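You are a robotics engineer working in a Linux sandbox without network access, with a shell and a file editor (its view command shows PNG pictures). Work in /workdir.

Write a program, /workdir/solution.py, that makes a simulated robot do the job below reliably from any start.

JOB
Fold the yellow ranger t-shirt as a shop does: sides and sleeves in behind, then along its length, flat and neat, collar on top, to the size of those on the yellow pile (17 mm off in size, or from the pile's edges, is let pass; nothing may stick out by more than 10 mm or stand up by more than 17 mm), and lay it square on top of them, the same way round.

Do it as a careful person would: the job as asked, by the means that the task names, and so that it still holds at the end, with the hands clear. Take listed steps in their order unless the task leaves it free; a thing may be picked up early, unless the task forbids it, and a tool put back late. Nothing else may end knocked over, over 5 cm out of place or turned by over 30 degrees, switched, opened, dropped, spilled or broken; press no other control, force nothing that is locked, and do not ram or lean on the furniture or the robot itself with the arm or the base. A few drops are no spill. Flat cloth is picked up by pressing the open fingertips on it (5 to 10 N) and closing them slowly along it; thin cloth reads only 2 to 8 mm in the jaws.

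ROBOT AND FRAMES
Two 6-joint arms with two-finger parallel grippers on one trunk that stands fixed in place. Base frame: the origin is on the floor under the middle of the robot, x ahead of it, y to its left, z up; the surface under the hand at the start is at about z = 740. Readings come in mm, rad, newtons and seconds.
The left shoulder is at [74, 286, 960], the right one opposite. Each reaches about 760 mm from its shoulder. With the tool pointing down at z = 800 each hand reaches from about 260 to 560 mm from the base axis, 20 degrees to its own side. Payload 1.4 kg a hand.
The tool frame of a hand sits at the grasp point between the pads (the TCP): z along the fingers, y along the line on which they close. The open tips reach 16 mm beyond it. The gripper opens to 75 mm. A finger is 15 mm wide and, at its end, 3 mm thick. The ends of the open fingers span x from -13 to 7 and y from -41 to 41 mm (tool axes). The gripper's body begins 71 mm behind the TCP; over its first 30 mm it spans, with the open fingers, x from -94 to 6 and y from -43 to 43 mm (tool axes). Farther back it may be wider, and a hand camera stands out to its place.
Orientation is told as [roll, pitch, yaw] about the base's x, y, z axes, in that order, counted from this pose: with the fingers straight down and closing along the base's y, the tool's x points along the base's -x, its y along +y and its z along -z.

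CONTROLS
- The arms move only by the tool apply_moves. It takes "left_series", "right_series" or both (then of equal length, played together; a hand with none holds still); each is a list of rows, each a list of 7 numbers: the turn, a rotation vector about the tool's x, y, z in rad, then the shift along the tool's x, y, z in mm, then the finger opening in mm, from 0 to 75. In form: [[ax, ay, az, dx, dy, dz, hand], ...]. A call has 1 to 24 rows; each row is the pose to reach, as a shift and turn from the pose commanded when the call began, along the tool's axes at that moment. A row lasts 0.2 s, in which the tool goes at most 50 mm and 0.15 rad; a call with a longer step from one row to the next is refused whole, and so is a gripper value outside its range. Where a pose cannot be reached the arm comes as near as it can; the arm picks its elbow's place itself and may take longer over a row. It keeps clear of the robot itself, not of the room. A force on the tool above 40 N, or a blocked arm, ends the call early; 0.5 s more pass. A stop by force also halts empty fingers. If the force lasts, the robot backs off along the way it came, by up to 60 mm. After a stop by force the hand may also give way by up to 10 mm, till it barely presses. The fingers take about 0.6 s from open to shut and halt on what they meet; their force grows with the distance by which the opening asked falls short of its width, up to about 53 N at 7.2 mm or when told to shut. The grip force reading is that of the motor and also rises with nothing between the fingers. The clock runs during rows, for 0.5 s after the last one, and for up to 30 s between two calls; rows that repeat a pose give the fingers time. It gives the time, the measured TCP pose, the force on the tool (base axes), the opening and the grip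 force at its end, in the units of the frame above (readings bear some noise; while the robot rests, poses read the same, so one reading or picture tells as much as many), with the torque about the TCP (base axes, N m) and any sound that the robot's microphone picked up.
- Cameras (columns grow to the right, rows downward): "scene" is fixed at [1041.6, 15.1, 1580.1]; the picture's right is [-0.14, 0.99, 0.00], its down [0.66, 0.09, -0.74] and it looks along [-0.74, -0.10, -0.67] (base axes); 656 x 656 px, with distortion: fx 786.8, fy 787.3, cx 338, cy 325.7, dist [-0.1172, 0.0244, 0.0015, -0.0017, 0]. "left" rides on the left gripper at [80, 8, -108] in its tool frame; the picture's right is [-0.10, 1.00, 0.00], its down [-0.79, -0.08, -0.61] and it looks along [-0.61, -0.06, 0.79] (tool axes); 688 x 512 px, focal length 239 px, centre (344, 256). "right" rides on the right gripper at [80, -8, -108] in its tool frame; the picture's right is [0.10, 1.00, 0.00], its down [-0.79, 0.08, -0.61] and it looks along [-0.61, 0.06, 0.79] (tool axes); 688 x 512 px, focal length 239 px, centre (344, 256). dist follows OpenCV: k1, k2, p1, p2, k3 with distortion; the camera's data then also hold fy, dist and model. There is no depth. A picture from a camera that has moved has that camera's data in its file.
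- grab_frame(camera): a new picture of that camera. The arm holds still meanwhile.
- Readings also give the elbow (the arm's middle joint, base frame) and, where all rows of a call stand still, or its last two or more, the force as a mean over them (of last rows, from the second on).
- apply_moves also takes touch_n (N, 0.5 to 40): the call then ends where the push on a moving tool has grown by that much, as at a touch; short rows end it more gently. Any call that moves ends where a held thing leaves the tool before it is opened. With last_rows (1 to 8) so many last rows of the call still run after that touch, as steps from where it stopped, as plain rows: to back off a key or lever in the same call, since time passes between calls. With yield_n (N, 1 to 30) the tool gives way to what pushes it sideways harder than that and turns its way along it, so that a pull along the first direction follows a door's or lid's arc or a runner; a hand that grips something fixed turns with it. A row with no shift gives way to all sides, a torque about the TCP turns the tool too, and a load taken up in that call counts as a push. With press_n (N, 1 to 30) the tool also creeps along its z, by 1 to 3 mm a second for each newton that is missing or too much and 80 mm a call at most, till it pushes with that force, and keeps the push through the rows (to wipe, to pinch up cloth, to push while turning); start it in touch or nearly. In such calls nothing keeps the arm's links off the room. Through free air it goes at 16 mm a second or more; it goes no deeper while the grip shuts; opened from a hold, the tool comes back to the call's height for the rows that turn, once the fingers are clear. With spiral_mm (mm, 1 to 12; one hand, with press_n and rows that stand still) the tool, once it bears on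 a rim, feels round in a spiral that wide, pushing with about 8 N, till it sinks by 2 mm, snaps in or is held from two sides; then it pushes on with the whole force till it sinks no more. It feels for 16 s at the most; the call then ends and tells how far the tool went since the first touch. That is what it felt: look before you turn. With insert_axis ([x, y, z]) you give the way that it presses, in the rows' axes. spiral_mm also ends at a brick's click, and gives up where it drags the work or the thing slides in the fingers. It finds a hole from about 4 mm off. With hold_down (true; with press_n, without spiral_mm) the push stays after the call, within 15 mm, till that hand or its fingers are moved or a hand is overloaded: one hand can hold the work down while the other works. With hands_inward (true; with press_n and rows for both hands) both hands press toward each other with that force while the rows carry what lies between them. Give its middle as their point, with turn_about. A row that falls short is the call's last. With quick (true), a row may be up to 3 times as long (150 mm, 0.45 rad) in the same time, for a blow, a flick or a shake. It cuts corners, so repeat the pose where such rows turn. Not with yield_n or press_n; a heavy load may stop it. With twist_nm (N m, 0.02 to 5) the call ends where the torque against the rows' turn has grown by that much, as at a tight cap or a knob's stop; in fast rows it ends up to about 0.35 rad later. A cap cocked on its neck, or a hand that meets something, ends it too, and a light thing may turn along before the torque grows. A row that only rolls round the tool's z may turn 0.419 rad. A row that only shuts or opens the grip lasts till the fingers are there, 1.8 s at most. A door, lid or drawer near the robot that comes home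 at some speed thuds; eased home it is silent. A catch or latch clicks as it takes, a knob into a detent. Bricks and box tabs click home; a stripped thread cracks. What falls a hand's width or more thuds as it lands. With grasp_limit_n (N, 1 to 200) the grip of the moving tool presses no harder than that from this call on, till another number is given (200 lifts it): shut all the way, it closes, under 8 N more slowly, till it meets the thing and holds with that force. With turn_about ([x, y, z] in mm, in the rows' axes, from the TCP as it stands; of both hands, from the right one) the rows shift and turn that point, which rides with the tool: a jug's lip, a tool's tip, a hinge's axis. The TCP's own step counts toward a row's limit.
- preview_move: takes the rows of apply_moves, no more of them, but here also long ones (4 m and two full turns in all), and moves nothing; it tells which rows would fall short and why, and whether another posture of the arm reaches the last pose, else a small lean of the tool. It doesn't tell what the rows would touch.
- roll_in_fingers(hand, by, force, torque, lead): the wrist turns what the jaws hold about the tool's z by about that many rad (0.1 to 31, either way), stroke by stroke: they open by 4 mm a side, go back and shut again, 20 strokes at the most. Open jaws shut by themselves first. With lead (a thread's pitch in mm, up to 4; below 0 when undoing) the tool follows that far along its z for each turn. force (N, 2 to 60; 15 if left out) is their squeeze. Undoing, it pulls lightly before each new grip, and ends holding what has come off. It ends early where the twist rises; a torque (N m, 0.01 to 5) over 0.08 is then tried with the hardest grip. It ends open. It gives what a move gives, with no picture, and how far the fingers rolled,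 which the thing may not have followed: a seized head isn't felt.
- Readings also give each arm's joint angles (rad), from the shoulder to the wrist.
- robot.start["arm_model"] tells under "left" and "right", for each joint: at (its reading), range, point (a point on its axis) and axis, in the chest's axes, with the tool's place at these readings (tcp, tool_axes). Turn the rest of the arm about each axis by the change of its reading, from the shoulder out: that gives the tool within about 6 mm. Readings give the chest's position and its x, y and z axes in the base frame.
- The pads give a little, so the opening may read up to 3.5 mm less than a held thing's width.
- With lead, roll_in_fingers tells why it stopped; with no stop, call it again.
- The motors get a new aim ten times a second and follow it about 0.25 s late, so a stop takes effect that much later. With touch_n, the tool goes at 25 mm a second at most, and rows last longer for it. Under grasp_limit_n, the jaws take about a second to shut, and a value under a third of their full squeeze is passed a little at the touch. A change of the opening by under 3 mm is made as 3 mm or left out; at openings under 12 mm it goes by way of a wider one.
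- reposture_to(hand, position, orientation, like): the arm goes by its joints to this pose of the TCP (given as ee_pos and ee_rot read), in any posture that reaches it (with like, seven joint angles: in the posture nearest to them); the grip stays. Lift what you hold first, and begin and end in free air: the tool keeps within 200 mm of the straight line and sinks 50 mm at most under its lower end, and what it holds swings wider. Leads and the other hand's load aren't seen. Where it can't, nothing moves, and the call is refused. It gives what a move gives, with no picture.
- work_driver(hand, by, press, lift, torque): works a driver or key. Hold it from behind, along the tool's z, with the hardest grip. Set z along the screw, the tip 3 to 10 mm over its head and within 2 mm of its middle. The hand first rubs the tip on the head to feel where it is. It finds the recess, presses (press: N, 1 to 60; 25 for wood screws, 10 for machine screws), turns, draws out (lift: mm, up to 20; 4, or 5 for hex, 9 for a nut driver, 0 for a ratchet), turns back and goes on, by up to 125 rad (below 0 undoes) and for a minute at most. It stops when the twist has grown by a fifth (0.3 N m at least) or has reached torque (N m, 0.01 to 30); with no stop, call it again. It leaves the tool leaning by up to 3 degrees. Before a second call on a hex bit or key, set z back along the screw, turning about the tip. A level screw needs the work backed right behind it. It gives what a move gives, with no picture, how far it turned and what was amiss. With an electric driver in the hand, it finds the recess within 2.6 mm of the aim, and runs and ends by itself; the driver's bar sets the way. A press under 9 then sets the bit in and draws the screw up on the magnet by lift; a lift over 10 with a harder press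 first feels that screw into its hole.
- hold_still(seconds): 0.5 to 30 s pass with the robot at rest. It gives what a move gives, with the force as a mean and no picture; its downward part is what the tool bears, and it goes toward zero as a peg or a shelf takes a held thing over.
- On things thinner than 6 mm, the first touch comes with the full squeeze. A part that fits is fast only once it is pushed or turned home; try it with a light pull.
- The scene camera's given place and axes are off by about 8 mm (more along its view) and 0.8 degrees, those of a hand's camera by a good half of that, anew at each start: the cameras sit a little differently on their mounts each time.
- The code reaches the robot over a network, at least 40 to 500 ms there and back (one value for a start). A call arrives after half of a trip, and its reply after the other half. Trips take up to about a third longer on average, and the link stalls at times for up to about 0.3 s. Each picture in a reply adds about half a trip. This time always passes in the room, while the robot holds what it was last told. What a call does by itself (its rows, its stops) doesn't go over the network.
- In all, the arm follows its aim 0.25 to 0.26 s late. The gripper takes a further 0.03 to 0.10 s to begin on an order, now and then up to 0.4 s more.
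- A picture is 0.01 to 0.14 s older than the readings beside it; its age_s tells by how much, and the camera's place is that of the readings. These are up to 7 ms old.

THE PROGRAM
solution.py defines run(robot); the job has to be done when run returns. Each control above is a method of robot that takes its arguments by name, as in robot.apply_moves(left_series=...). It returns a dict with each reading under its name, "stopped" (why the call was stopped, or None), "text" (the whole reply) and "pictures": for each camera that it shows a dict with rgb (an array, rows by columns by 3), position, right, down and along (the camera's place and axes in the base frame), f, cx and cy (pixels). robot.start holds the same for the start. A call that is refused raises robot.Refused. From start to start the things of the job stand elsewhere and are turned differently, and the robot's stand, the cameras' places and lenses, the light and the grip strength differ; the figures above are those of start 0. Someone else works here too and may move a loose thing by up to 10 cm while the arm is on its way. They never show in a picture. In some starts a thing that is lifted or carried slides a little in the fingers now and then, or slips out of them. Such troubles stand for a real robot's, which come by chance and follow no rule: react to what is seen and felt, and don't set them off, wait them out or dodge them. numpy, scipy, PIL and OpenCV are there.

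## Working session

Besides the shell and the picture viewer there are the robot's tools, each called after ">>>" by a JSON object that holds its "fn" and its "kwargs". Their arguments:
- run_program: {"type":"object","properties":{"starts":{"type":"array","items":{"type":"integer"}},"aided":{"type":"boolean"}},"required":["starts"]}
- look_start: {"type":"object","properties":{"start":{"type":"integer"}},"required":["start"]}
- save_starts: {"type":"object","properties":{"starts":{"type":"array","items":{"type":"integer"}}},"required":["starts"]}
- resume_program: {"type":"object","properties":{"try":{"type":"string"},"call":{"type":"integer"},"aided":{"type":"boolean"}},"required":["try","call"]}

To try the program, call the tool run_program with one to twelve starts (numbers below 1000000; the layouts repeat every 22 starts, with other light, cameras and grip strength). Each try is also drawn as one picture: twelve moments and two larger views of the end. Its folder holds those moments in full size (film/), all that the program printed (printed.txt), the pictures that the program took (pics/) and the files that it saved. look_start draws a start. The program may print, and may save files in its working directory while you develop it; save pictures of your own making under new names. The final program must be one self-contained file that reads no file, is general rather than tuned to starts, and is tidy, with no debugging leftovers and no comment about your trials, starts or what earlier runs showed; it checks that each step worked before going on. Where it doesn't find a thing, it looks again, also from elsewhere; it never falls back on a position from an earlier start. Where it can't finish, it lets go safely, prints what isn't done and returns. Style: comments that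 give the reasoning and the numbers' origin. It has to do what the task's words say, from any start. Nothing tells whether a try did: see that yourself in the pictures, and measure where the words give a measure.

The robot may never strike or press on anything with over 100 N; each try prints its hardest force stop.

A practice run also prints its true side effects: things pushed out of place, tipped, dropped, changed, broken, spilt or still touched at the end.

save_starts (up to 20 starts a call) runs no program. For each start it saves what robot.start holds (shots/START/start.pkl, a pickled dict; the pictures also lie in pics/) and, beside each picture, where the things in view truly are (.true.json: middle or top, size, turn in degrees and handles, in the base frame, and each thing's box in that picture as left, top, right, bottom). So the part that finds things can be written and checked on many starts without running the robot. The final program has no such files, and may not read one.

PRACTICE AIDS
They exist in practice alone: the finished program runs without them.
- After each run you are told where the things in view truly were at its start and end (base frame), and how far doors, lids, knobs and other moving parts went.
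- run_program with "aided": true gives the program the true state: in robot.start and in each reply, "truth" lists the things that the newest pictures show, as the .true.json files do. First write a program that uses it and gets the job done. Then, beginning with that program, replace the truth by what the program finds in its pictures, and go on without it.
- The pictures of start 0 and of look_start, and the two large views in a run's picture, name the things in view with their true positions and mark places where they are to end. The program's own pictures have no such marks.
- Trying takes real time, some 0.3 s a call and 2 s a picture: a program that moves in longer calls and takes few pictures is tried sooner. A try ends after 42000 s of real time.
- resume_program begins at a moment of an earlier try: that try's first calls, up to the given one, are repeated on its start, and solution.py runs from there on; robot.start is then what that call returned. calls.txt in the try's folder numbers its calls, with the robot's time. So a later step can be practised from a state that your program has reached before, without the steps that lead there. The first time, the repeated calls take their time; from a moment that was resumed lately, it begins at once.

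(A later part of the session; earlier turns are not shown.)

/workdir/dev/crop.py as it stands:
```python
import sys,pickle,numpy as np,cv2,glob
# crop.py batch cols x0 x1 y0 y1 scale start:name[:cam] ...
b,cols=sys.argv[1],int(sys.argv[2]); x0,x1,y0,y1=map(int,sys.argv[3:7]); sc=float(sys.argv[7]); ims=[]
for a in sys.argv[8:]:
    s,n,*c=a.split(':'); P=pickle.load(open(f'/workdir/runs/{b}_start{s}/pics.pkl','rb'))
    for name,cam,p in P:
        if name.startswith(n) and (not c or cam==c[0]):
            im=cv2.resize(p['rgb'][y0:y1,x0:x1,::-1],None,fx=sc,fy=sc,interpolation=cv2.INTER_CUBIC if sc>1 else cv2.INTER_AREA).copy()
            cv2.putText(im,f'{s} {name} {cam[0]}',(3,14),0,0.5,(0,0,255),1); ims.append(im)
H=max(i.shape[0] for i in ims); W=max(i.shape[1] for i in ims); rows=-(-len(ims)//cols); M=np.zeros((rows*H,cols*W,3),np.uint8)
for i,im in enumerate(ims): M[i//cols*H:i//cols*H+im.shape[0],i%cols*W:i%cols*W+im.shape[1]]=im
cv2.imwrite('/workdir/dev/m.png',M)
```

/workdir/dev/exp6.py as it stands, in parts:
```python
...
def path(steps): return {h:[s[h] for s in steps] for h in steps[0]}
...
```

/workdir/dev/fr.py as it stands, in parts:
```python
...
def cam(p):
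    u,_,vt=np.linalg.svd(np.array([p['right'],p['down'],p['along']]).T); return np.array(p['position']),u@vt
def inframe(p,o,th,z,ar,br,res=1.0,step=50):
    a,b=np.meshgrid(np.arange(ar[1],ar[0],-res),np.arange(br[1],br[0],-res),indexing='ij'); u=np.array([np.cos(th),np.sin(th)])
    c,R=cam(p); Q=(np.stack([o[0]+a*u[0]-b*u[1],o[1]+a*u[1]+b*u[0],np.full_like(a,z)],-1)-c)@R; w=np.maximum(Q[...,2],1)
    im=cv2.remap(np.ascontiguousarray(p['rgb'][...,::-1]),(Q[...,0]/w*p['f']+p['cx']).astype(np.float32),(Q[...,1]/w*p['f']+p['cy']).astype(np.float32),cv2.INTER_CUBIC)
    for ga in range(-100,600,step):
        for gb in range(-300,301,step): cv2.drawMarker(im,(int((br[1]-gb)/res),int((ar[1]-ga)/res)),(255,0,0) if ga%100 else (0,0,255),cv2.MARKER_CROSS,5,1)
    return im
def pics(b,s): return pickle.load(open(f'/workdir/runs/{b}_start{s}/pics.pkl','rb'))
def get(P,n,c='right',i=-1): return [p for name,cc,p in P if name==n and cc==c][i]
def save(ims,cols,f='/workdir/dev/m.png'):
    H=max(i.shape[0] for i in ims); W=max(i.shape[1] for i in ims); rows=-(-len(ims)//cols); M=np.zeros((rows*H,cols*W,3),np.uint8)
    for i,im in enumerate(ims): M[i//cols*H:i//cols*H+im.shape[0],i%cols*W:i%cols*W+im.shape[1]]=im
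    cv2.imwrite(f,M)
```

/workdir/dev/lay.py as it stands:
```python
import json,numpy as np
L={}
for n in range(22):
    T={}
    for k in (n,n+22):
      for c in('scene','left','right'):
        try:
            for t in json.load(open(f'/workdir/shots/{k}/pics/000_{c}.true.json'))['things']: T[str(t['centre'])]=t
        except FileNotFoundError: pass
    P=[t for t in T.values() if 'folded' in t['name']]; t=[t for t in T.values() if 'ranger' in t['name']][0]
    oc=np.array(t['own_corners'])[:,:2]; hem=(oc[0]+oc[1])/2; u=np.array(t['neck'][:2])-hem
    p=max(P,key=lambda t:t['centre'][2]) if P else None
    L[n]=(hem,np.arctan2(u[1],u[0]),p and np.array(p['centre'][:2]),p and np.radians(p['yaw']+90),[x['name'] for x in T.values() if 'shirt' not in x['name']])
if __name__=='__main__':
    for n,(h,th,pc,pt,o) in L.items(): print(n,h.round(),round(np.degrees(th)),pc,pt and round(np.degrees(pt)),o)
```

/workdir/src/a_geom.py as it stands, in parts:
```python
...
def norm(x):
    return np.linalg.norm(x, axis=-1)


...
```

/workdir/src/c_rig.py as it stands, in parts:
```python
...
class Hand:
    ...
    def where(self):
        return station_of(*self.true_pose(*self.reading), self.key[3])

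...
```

View /workdir/dev/m1.png

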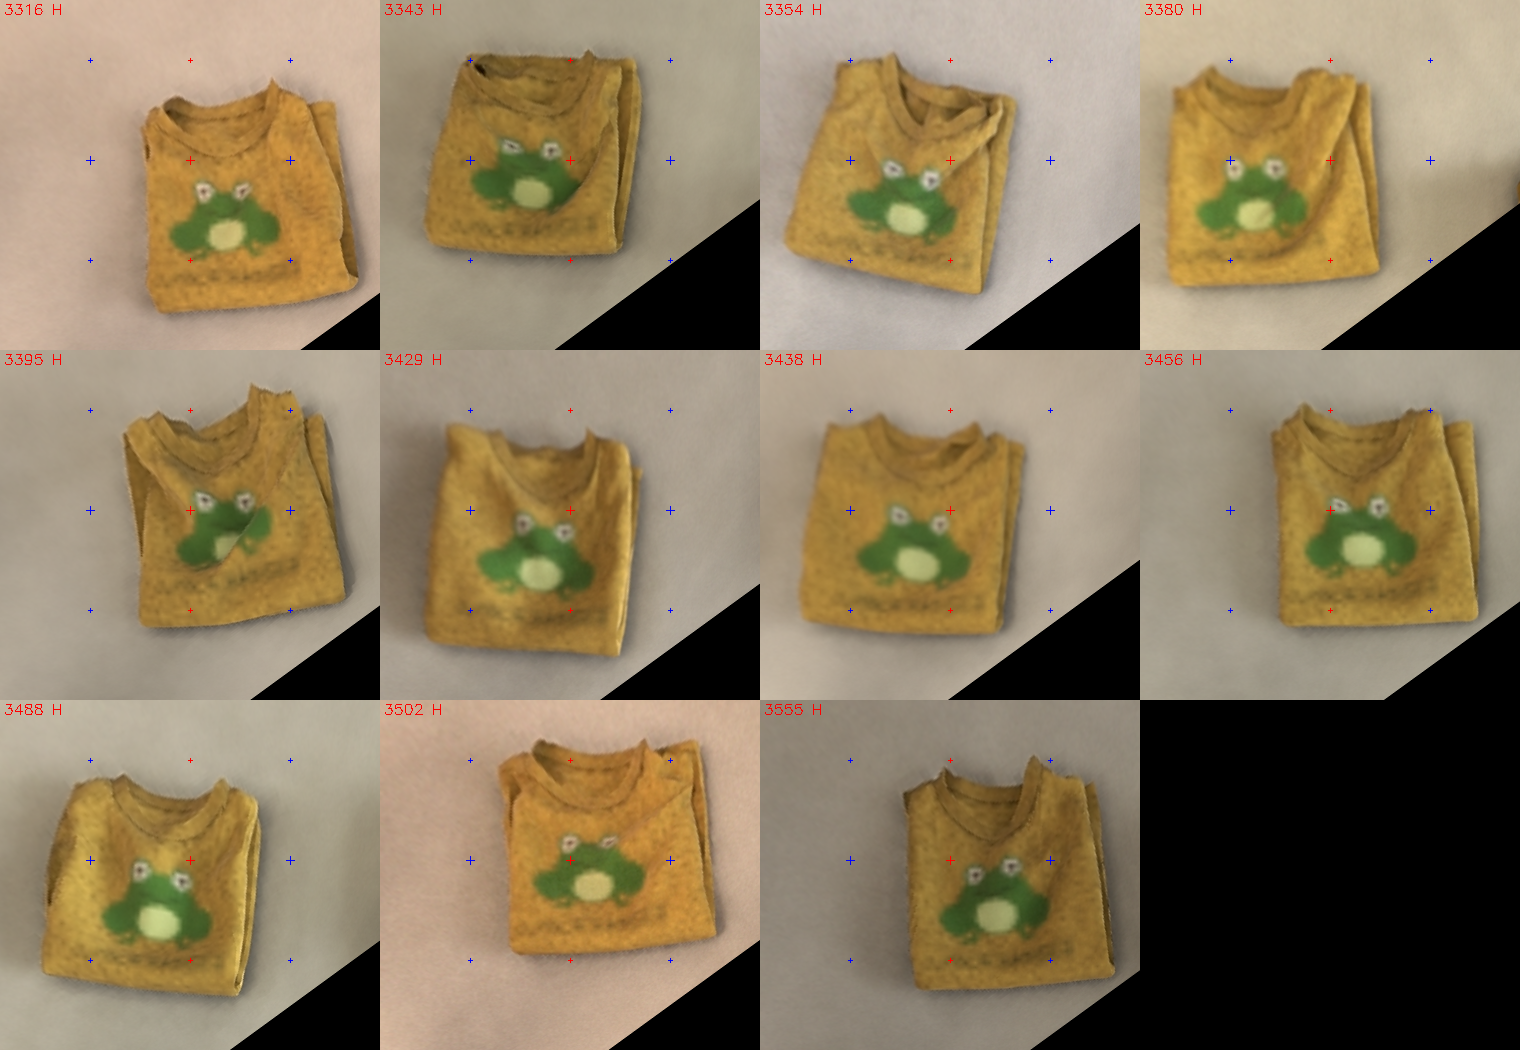

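View /workdir/dev/m.png

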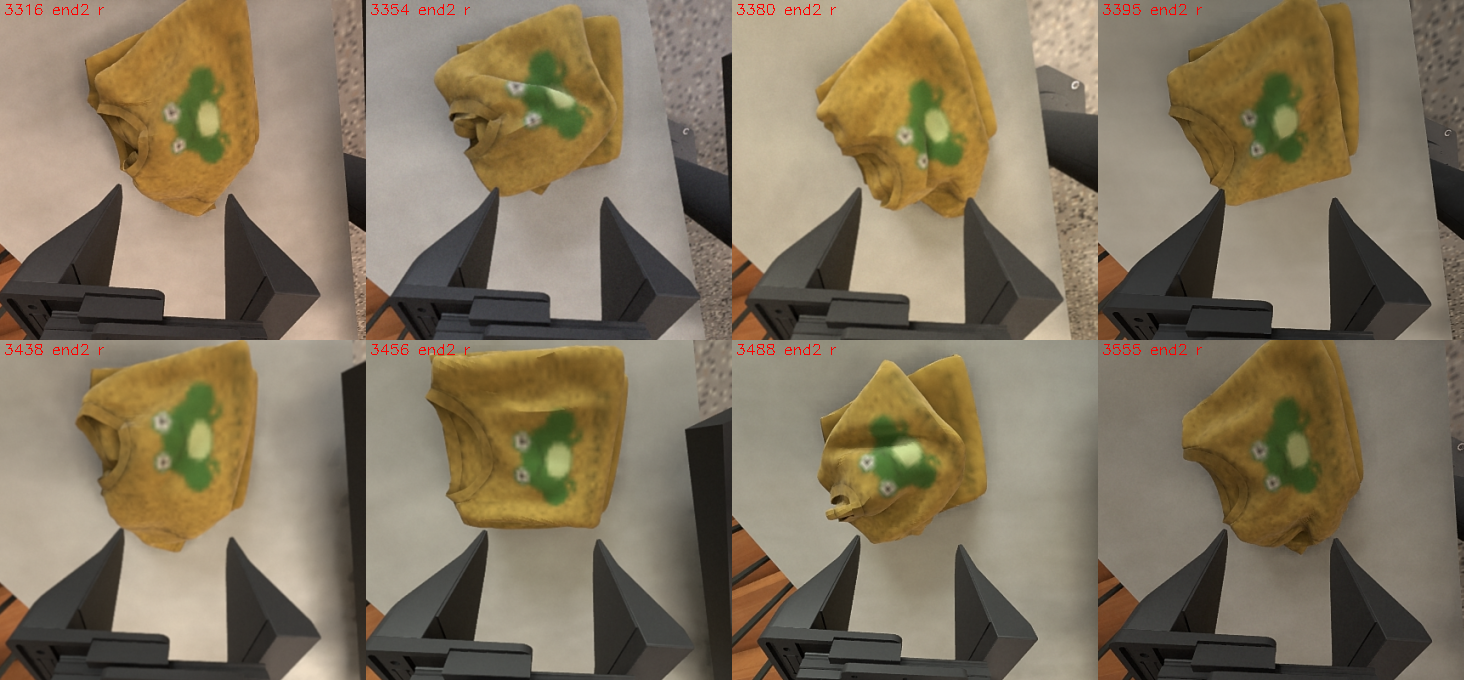

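```bash
cd /workdir; grep -A22 "MODE" runs/020_start3456/log.txt | cut -c1-210 | sed -E 's/ w *[0-9]+//; s/run\/lay_on_pile//'; cat > dev/e.py <<'E'
import sys; sys.path.insert(0,'/workdir/dev')
from fr import *
from lay import L
# e.py cols res name batch:start ... : views in the true pile frame, with the pile's nominal outline
cols,res,name=int(sys.argv[1]),float(sys.argv[2]),sys.argv[3]; ims=[]
for a in sys.argv[4:]:
    b,s=a.split(':'); P=pics(b,s); l=L[int(s)%22]; o,th=(l[2],l[3]) if l[2] is not None else ((512,-476),0)
    for nm in name.split(','):
        try: p=get(P,nm)
        except IndexError: continue
        im=inframe(p,o,th,818,(-150,150),(-140,140),res,1000)
        cv2.rectangle(im,(int((140-94.5)/res),int((150-114.5)/res)),(int((140+94.5)/res),int((150+114.5)/res)),(255,0,0),1)
        cv2.putText(im,f'{b} {s} {nm}',(3,12),0,0.45,(0,0,255),1); ims.append(im)
save(ims,cols)
E
python3 dev/e.py 4 0.8 end,end2 020:3456 020:3395; cp dev/m.png dev/m1.png; python3 dev/crop.py 020 3 0 688 0 512 0.7 3456:under 3456:over 3456:down 3343:H 3429:H
```

```text
139.0 MODE trail 45 60
139.0 OPT [40.  0. 45.] 0.18
141.1 lay_on_pile/jump | r 388,-149,823 e 1,0,-4 F 4,0,-4 g 75.0  
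142.1 lay_on_pile/touch_down | r 388,-149,781 e 2,1,3 F -1,0,4 g 60.0  
143.2 lay_on_pile/touch_down | r 384,-148,762 e -2,2,8 F -3,-3,10 g 59.7  
144.0 lay_on_pile/touch_down | r 384,-148,763 e -2,2,3 F -2,0,-5 g 60.0  
145.3  | r 388,-145,763 e -16,-11,3 F 1,-1,-1 g 60.0 stopped in row 2 (right hand): the force on the tool changed by as muc 
146.1  | r 388,-146,765 e 0,-1,-2 F 0,1,-7 g 60.0  
149.3  | r 438,-104,766 e -1,-1,4 F -3,-2,2 g 60.0  
149.3 TRUE under top 778.0 c [479,-39,752] own [[585,6,751],[581,-91,750],[455,-13,746],[509,-92,764]] neck [585,-22,748] cor [[407,-134],[585,-133],[574,72],[378,48]] pile ('[347,-488,792]', -25.0)
151.7  | r 432,-112,750 e 5,3,6 F 1,1,2 g 7.6  
151.7 PINCH right T op 60 gap 7.6
157.1  | r 560,-478,854 e -3,-1,-8 F -5,4,-2 g 7.5  
159.2  | r 422,-484,863 e -1,1,1 F -4,8,-2 g 7.5  
159.2 TRUE over top 887.0 c [459,-432,793] own [[556,-405,751],[538,-490,751],[435,-413,775],[488,-484,807]] neck [551,-438,749] cor [[407,-498],[547,-525],[550,-338],[355,-354]] pile ('[347,-488,792]', -
162.4  | r 260,-531,821 e 1,-2,7 F 2,-2,1 g 7.5  
162.4 TRUE down top 846.0 c [350,-490,814] own [[471,-505,809],[421,-572,811],[350,-454,807],[346,-554,816]] neck [445,-536,809] cor [[408,-616],[495,-444],[306,-364],[238,-533]] pile ('[346,-489,792]', -
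163.7  | r 265,-526,822 e -3,1,-2 F 0,-2,-2 g 38.0  
165.8  | r 207,-541,919 e -2,1,-5 F 0,2,-2 g 38.0  
167.1 lay_on_pile/jump | r 335,-474,1021 e 1,1,-1 F -5,3,-5 g 38.0  
168.2  | r 335,-474,1022 e 1,1,0 F -3,2,-3 g 74.9  
168.2 TRUE end top 836.0 c [350,-490,813] own [[471,-505,809],[421,-572,811],[350,-454,807],[347,-554,817]] neck [446,-536,809] cor [[408,-616],[495,-444],[306,-364],[231,-532]] pile ('[346,-489,792]', -2
169.6 lay_on_pile/jump | r 361,-440,970 e 0,1,4 F -1,0,2 g 74.9  
```

View /workdir/dev/m1.png

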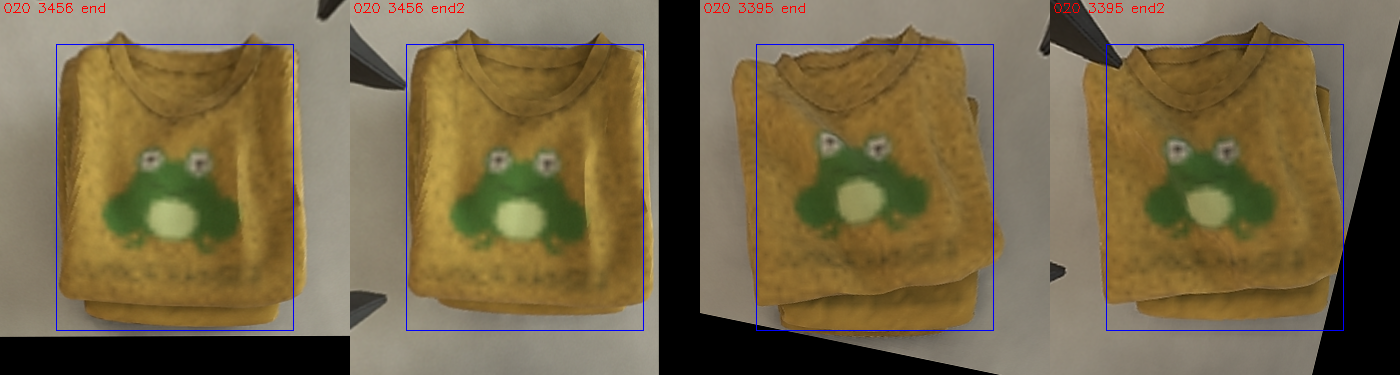

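View /workdir/runs/020_start3456/film.png

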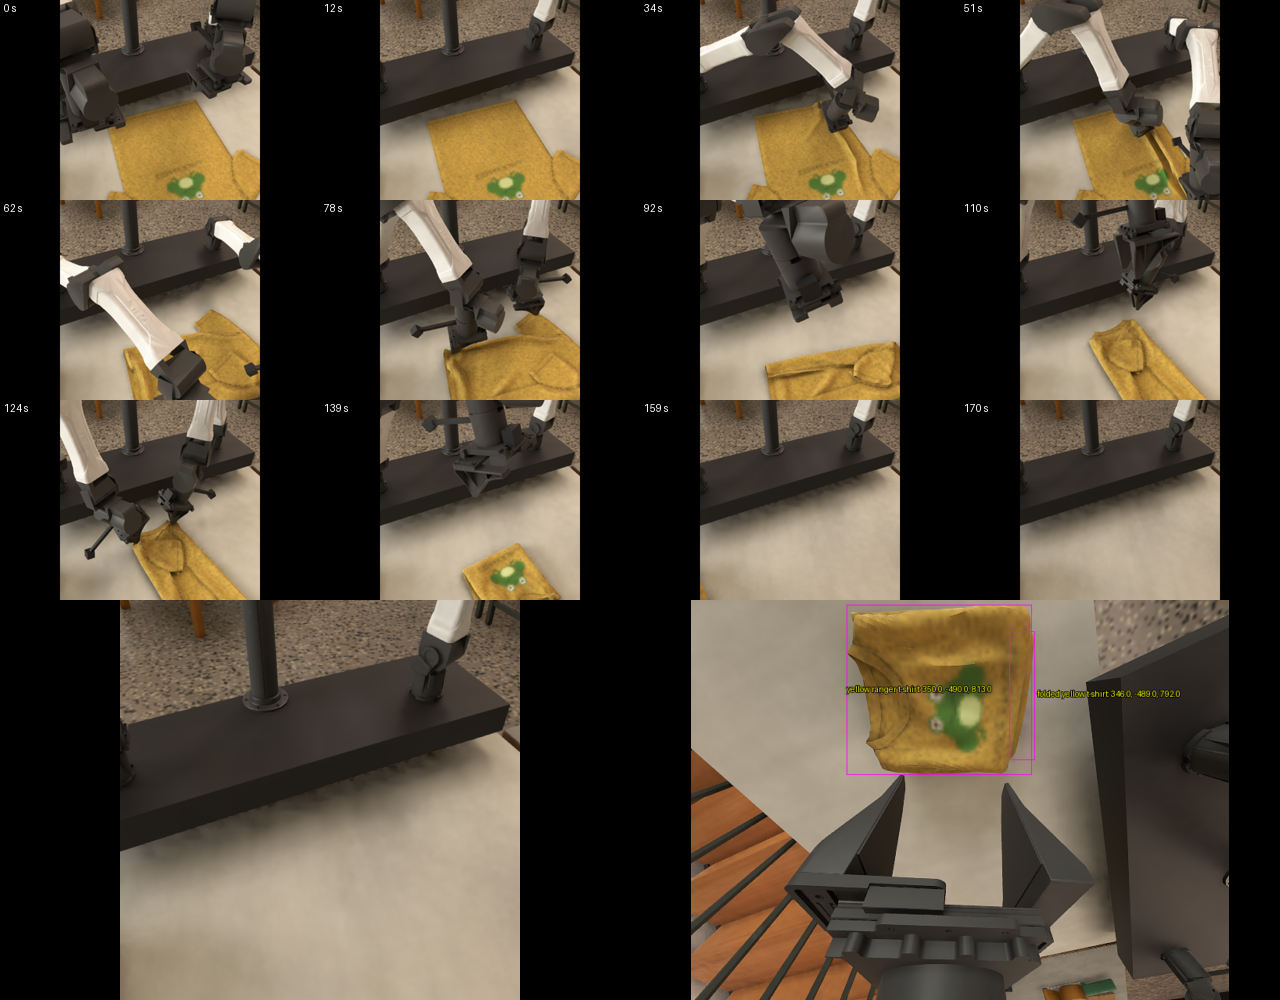

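```bash
cd /workdir; cat > dev/hm.py <<'E'
import sys; sys.path.insert(0,'/workdir/dev')
from fr import *
from lay import L
from scipy import ndimage
def ortho(p,o,th,z,ar,br,res):
    a,b=np.meshgrid(np.arange(ar[1],ar[0],-res),np.arange(br[1],br[0],-res),indexing='ij'); u=np.array([np.cos(th),np.sin(th)])
    c,R=cam(p); Q=(np.stack([o[0]+a*u[0]-b*u[1],o[1]+a*u[1]+b*u[0],np.full_like(a,z)],-1)-c)@R; w=np.maximum(Q[...,2],1)
    return cv2.remap(np.ascontiguousarray(p['rgb'][...,::-1]),(Q[...,0]/w*p['f']+p['cx']).astype(np.float32),(Q[...,1]/w*p['f']+p['cy']).astype(np.float32),cv2.INTER_CUBIC)
def hp(im):
    g=np.log(im[...,1].astype(np.float32)+im[...,2]+8); return cv2.GaussianBlur(g,(0,0),0.8)-cv2.GaussianBlur(g,(0,0),5)
def height(p,q,o,th,z0,z1,ar=(-140,140),br=(-130,130),res=1.0,sig=5):
    zs=np.arange(z0,z1,1.5); G=lambda x:cv2.GaussianBlur(x,(0,0),sig)
    d=(cam(q)[0]-cam(p)[0])[:2]; n=np.array([-d[1],d[0]])/np.linalg.norm(d); best=None
    A=[hp(ortho(p,o,th,z,ar,br,res)) for z in zs]; mid=ortho(p,o,th,zs.mean(),ar,br,res); m=mid[...,0]<0.62*mid[...,1]
    for off in np.arange(-6,6.1,1.0):
        S=[]
        for z,a in zip(zs,A):
            b=hp(ortho(q,np.array(o)+off*n,th,z,ar,br,res)); S.append(G(a*b)/np.sqrt(G(a*a)*G(b*b)+1e-10))
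        S=np.array(S); sc=S.max(0)[m].mean()
        if best is None or sc>best[0]: best=(sc,S,off)
    S=ndimage.gaussian_filter(best[1],(0.7,2,2)); H=zs[S.argmax(0)]; return np.where(m&(S.max(0)>0.35),H,np.nan),mid,best[0],best[2]
def show(H,mid,base,label):
    c=cv2.applyColorMap(np.clip(np.nan_to_num((H-base)/45*255),0,255).astype(np.uint8),cv2.COLORMAP_JET); c[np.isnan(H)]=0
    for i in range(30,H.shape[0]-10,30):
        for j in range(35,H.shape[1]-10,32):
            w=H[i-4:i+5,j-4:j+5]
            if np.isfinite(w).mean()>.5: cv2.putText(c,'%d'%(np.nanmedian(w)-base),(j-8,i+4),0,0.38,(0,0,0),1)
    mid=mid.copy(); cv2.putText(mid,label,(3,12),0,0.45,(0,0,255),1); return np.hstack([mid,c])
if __name__=='__main__':
    ims=[]
    for a in sys.argv[1:]:
        b,s=a.split(':'); P=pics(b,s); l=L[int(s)%22]; o,th=(l[2],l[3]) if l[2] is not None else ((512,-476),0)
        H,mid,sc,off=height(get(P,'end'),get(P,'end2'),o,th,795,860); print(a,round(sc,2),off,np.nanpercentile(H-802,[10,50,90,99]),np.linalg.norm(cam(get(P,'end'))[0]-cam(get(P,'end2'))[0]).round())
        ims.append(show(H,mid,802,a))
    save(ims,2)
E
python3 dev/hm.py 020:3456 020:3395; python3 - <<'E'
import cv2; im=cv2.imread('/workdir/dev/m.png'); cv2.imwrite('/workdir/dev/m.png',cv2.resize(im,None,fx=1.4,fy=1.4))
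E
python3 dev/crop.py 020 1 0 1 0 1 1 3456:under >/dev/null 2>&1; python3 dev/hm.py 020:3456 020:3395 >/dev/null
```

```text
020:3456 0.86 2.0 [11.  20.  27.5 33.5] 106.0
020:3395 0.79 0.0 [12.5 23.  33.5 57.5] 118.0
```

View /workdir/dev/m.png

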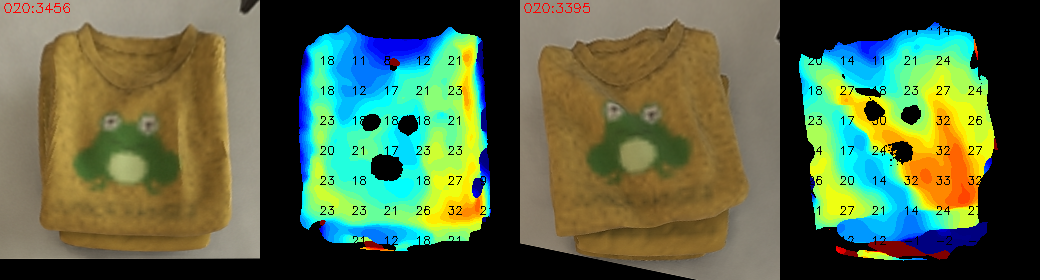

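```bash
cd /workdir; f() { sed -E 's/ w *[0-9]+//; s/run\/lay_on_pile//; s/lay_on_pile\///; s/ \(right hand\): the force.*//' | cut -c1-150; }; for s in 3343 3429 3555 3380; do grep -A14 "OPT" runs/020_start$s/log.txt | grep -v "TRUE\|Trace\|File" | f | head -13; done; tail -32 runs/020_start3528/log.txt | grep -v "File\|\^" | cut -c1-250 | tail -14; head -5 runs/020_start3555/calls.txt; grep STATE runs/020_start3555/log.txt; tail -1 runs/020_start3555/log.txt | cut -c1-30
```

```text
160.4 OPT [40.  0. 45.] 0.19
163.0 jump | r 389,-45,823 e 0,3,-5 F 1,3,-1 g 74.6  
164.2 touch_down | r 387,-46,777 e -2,1,-1 F -1,0,5 g 59.5  
165.5 touch_down | r 388,-46,762 e -2,2,8 F -4,0,8 g 59.5  
166.4 touch_down | r 388,-46,763 e -1,2,2 F -3,-2,-3 g 59.5  
167.9  | r 392,-43,764 e -18,-6,4 F 0,0,-1 g 59.5 stopped in row 2
168.8  | r 390,-42,764 e -2,0,-5 F 2,1,-8 g 59.5  
170.5  | r 394,-40,763 e -17,-8,-3 F 0,0,0 g 59.5 stopped in row 2
171.4  | r 394,-40,763 e 0,0,-4 F 2,1,-4 g 59.5  
173.1  | r 398,-39,763 e -24,-12,-3 F 1,-1,0 g 59.5 stopped in row 3
174.1  | r 397,-39,763 e 0,0,-3 F 0,0,-7 g 59.5  
175.5  | r 398,-37,762 e -20,-9,-4 F 1,-1,0 g 59.5 stopped in row 2
176.5  | r 398,-38,763 e 0,-1,-3 F 2,1,-5 g 59.5  
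174.3 OPT [40.  0. 45.] 0.05
176.8 jump | r 346,-48,823 e -2,3,-4 F 4,3,-4 g 74.9  
178.2 touch_down | r 346,-52,776 e -2,-1,-2 F -1,0,-1 g 59.8  
179.5 touch_down | r 346,-50,764 e -3,1,10 F -6,-6,14 g 59.5  
180.3 touch_down | r 346,-50,764 e -2,0,2 F -4,-3,-1 g 59.8  
181.7  | r 348,-50,767 e -20,-12,5 F -1,0,0 g 59.8 stopped in row 2
182.6  | r 347,-51,765 e -1,-1,-5 F 0,0,-6 g 59.8  
184.1  | r 347,-51,766 e -21,-14,-3 F -1,0,0 g 59.8 stopped in row 2
184.9  | r 347,-51,765 e 0,-1,-4 F -1,1,-6 g 59.8  
186.5  | r 348,-50,765 e -19,-12,-3 F -1,0,0 g 59.8 stopped in row 2
187.4  | r 347,-51,765 e 0,0,-4 F 1,0,-5 g 59.8  
189.0  | r 348,-50,764 e -19,-13,-4 F 0,0,0 g 59.8 stopped in row 2
189.9  | r 348,-51,764 e 0,-1,-4 F 0,1,-5 g 59.8  
160.3 OPT [40.  0. 45.] 0.2
162.8 jump | r 380,-166,823 e 1,-1,-5 F 3,1,-2 g 75.0  
164.0 touch_down | r 381,-165,780 e 2,0,2 F 0,-2,6 g 60.1  
165.3 touch_down | r 377,-164,765 e -2,1,11 F -7,-5,10 g 59.6  
166.3 touch_down | r 376,-165,766 e -3,1,2 F -1,0,-5 g 59.8  
167.7  | r 379,-163,765 e -17,-14,2 F -1,1,-2 g 59.8 stopped in row 2
168.7  | r 378,-164,766 e -1,0,-4 F 1,1,-6 g 60.1  
170.2  | r 380,-162,766 e -16,-14,-3 F 0,0,0 g 60.1 stopped in row 2
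171.2  | r 380,-162,767 e 0,0,-3 F 1,-1,-4 g 60.1  
174.5  | r 428,-117,772 e -2,0,5 F -2,-2,1 g 60.1  
176.8  | r 420,-127,754 e 3,2,5 F -1,0,0 g 7.3  
176.8 PINCH right T op 60 gap 7.3
181.8  | r 528,-303,1039 e -2,5,-4 F 1,0,-1 g 7.1  
144.0 OPT [40.  0. 45.] 0.22
146.1 jump | r 377,-50,823 e 0,0,-4 F 1,2,0 g 75.1  
147.1 touch_down | r 377,-50,778 e 0,0,1 F 0,0,4 g 59.8  
148.3 touch_down | r 376,-49,763 e -2,1,10 F -6,-6,12 g 59.8  
149.0 touch_down | r 375,-50,764 e -2,0,2 F -1,0,-2 g 59.8  
150.1  | r 376,-49,764 e -18,-13,2 F 0,-1,0 g 59.8 stopped in row 2
150.9  | r 376,-50,764 e 0,-1,-4 F 0,0,-3 g 59.8  
152.1  | r 376,-49,765 e -16,-14,-2 F 1,0,-4 g 59.8 stopped in row 2
152.9  | r 378,-50,768 e 2,-1,-1 F 1,0,-4 g 59.8  
156.8  | r 443,5,772 e 1,-1,7 F -3,-3,2 g 59.8  
158.7  | r 434,-2,756 e 5,3,9 F 1,0,3 g 7.8  
158.7 PINCH right T op 60 gap 7.8
163.5  | r 462,-193,1031 e 2,5,-2 F 5,1,2 g 7.5  
119.9 w2013 pinch_up/pinch | r 359,-48,976 e 102,70,202 F 0,2,2 g 39.8  ['right hand out of reach, approached as far as the arm can: row 2 (row 2: the arm would meet the other arm; sho']
120.7 w2033 pinch/settle | r 353,-53,952 e 96,65,196 F 4,4,1 g 39.8  ['right hand out of reach, approached as far as the arm can: row 1 (row 1: the arm would meet the other arm; sho']
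120.7 w2038 TRUE hover top 774.0 c [439,-42,747] own [[665,20,748],[665,-63,759],[334,-14,757],[332,-111,745]] neck [248,-47,745] cor [[250,-128],[674,-113],[650,85],[267,32]] pile ('[352,-470,792]', 5.0)
121.6 w2063 pinch_up/pinch | r 353,-53,954 e 104,73,212 F 2,3,0 g 39.8  ['right hand out of reach, approached as far as the arm can: row 1 (row 1: the arm would meet the other arm; sho']
121.6 w2066 Traceback (most recent call last):
    getattr(job, step)()
    self.pinch_up(hand, station(hand, held[hand] + opening / 2, TABLE + 1, level=True), opening, -strip.u, least=1.5)
    if self.rig.pinch(hand, k, opening + 3 * more, anchor, press=7 + 1.5 * more) >= least:
    self.play({hand: [(low, opening)] * 3}, **push)
    reply = self.take_in(self.robot.apply_moves(**series, **options))
Refused: row 1 steps farther than a row can; nothing moved

1 1.7 s reposture_to
2 3.0 s reposture_to
3 3.2 s grab_frame
4 5.1 s reposture_to
5 6.9 s reposture_to
 23.5 w  33 STATE turn_over
 70.6 w1228 STATE fold_second_side
101.6 w1760 STATE swing_round
118.3 w1985 STATE fold_in_half
153.8 w2669 STATE lay_on_pile
195.8 w3154 TRUE end2 top 837.
```

```bash
cd /workdir; python3 dev/crop.py 020 3 0 688 0 512 0.72 3456:under 3456:over:right 3456:down 3395:under 3395:over:right 3395:down
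```

```text
(no output)
```

View /workdir/dev/m.png

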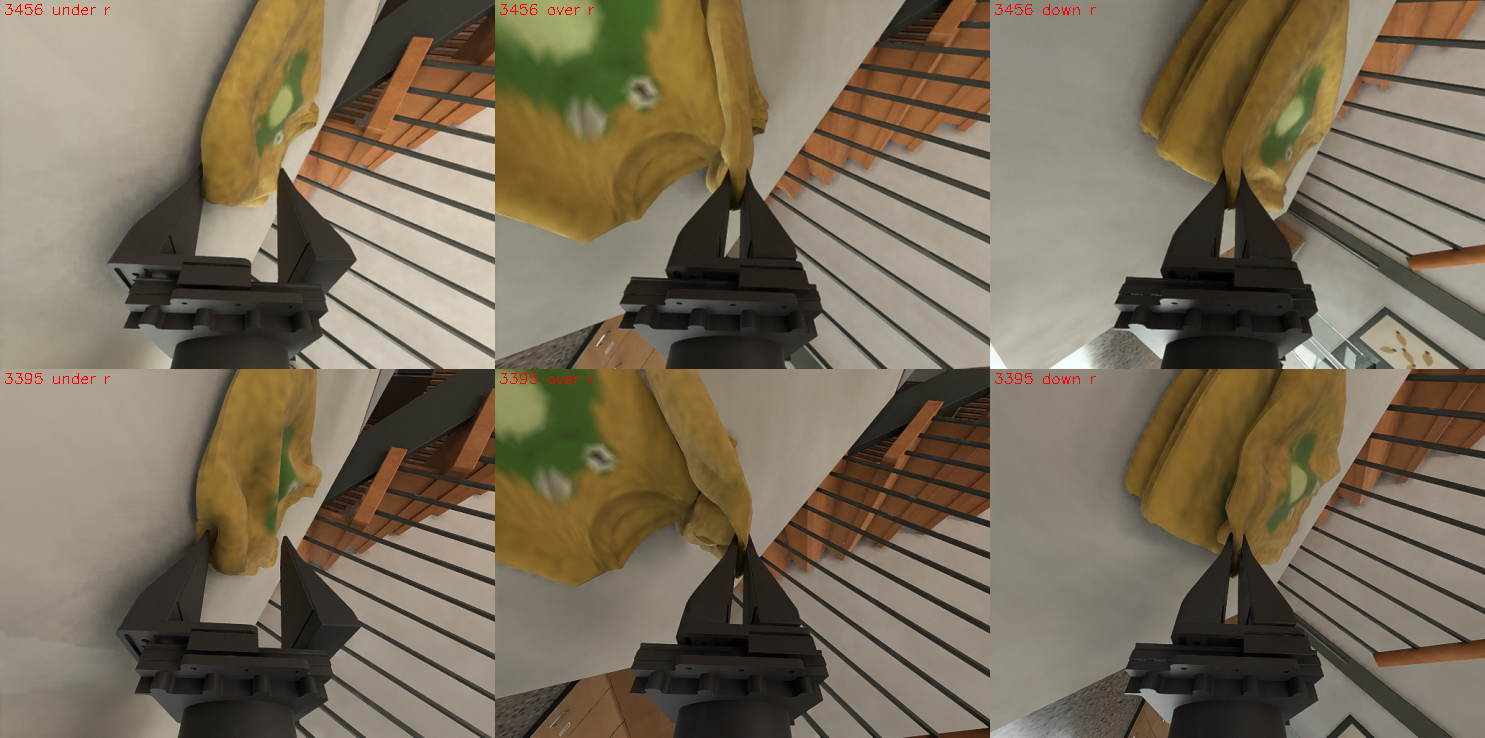

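```bash
cd /workdir; grep -A9 "HVAR" runs/020_start3528/log.txt | cut -c1-420; grep -h "REFUSED\|POSTURE\|PATH\|out of reach" runs/020_start*/log.txt | cut -c1-250 | head -20; grep -n "" runs/020_start3555/calls.txt | awk '$2>=153 && $2<=156'
```

```text
108.9 w1853 HVAR 28 26 170 50 120 16 25 20
110.6 w1854 fold_in_half/jump | l 249,28,807 e 5,-1,4 F 1,0,3 g 12.8  
111.8 w1855 fold_in_half/jump | r 359,-48,991 e 103,90,188 F 5,5,5 g 74.7 stopped (left hand): the arm was blocked; the commanded pose is now th 
111.8 w1855 POSTURE [0.84, 0.321, 0.0, 1.34, 1.208, 1.653, -0.707] [ 0.49 -0.05  0.    2.6   0.31  1.05 -1.09]
111.8 w1856 edge left -10.242439783660746
111.8 w1857 edge right 0.6228498946943444
113.1 w1858 pinch_up/pinch | l 261,16,777 e 3,5,3 F -3,2,3 g 39.8  
113.9 w1866 pinch/settle | l 266,10,763 e 7,0,7 F -1,0,2 g 39.8  
113.9 w1869 TRUE hover top 774.0 c [444,-42,747] own [[671,14,748],[668,-67,760],[339,-12,757],[336,-108,745]] neck [243,-55,742] cor [[255,-131],[677,-116],[658,79],[244,25]] pile ('[352,-470,792]', 5.0)
114.8 w1885 pinch_up/pinch | l 263,10,752 e 10,-1,8 F 2,0,4 g 39.8  
111.8 w1855 POSTURE [0.84, 0.321, 0.0, 1.34, 1.208, 1.653, -0.707] [ 0.49 -0.05  0.    2.6   0.31  1.05 -1.09]
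119.9 w2013 pinch_up/pinch | r 359,-48,976 e 102,70,202 F 0,2,2 g 39.8  ['right hand out of reach, approached as far as the arm can: row 2 (row 2: the arm would meet the other arm; sho']
120.7 w2033 pinch/settle | r 353,-53,952 e 96,65,196 F 4,4,1 g 39.8  ['right hand out of reach, approached as far as the arm can: row 1 (row 1: the arm would meet the other arm; sho']
121.6 w2063 pinch_up/pinch | r 353,-53,954 e 104,73,212 F 2,3,0 g 39.8  ['right hand out of reach, approached as far as the arm can: row 1 (row 1: the arm would meet the other arm; sho']
108:108 153.8 s apply_moves
109:109 155.4 s reposture_to
```

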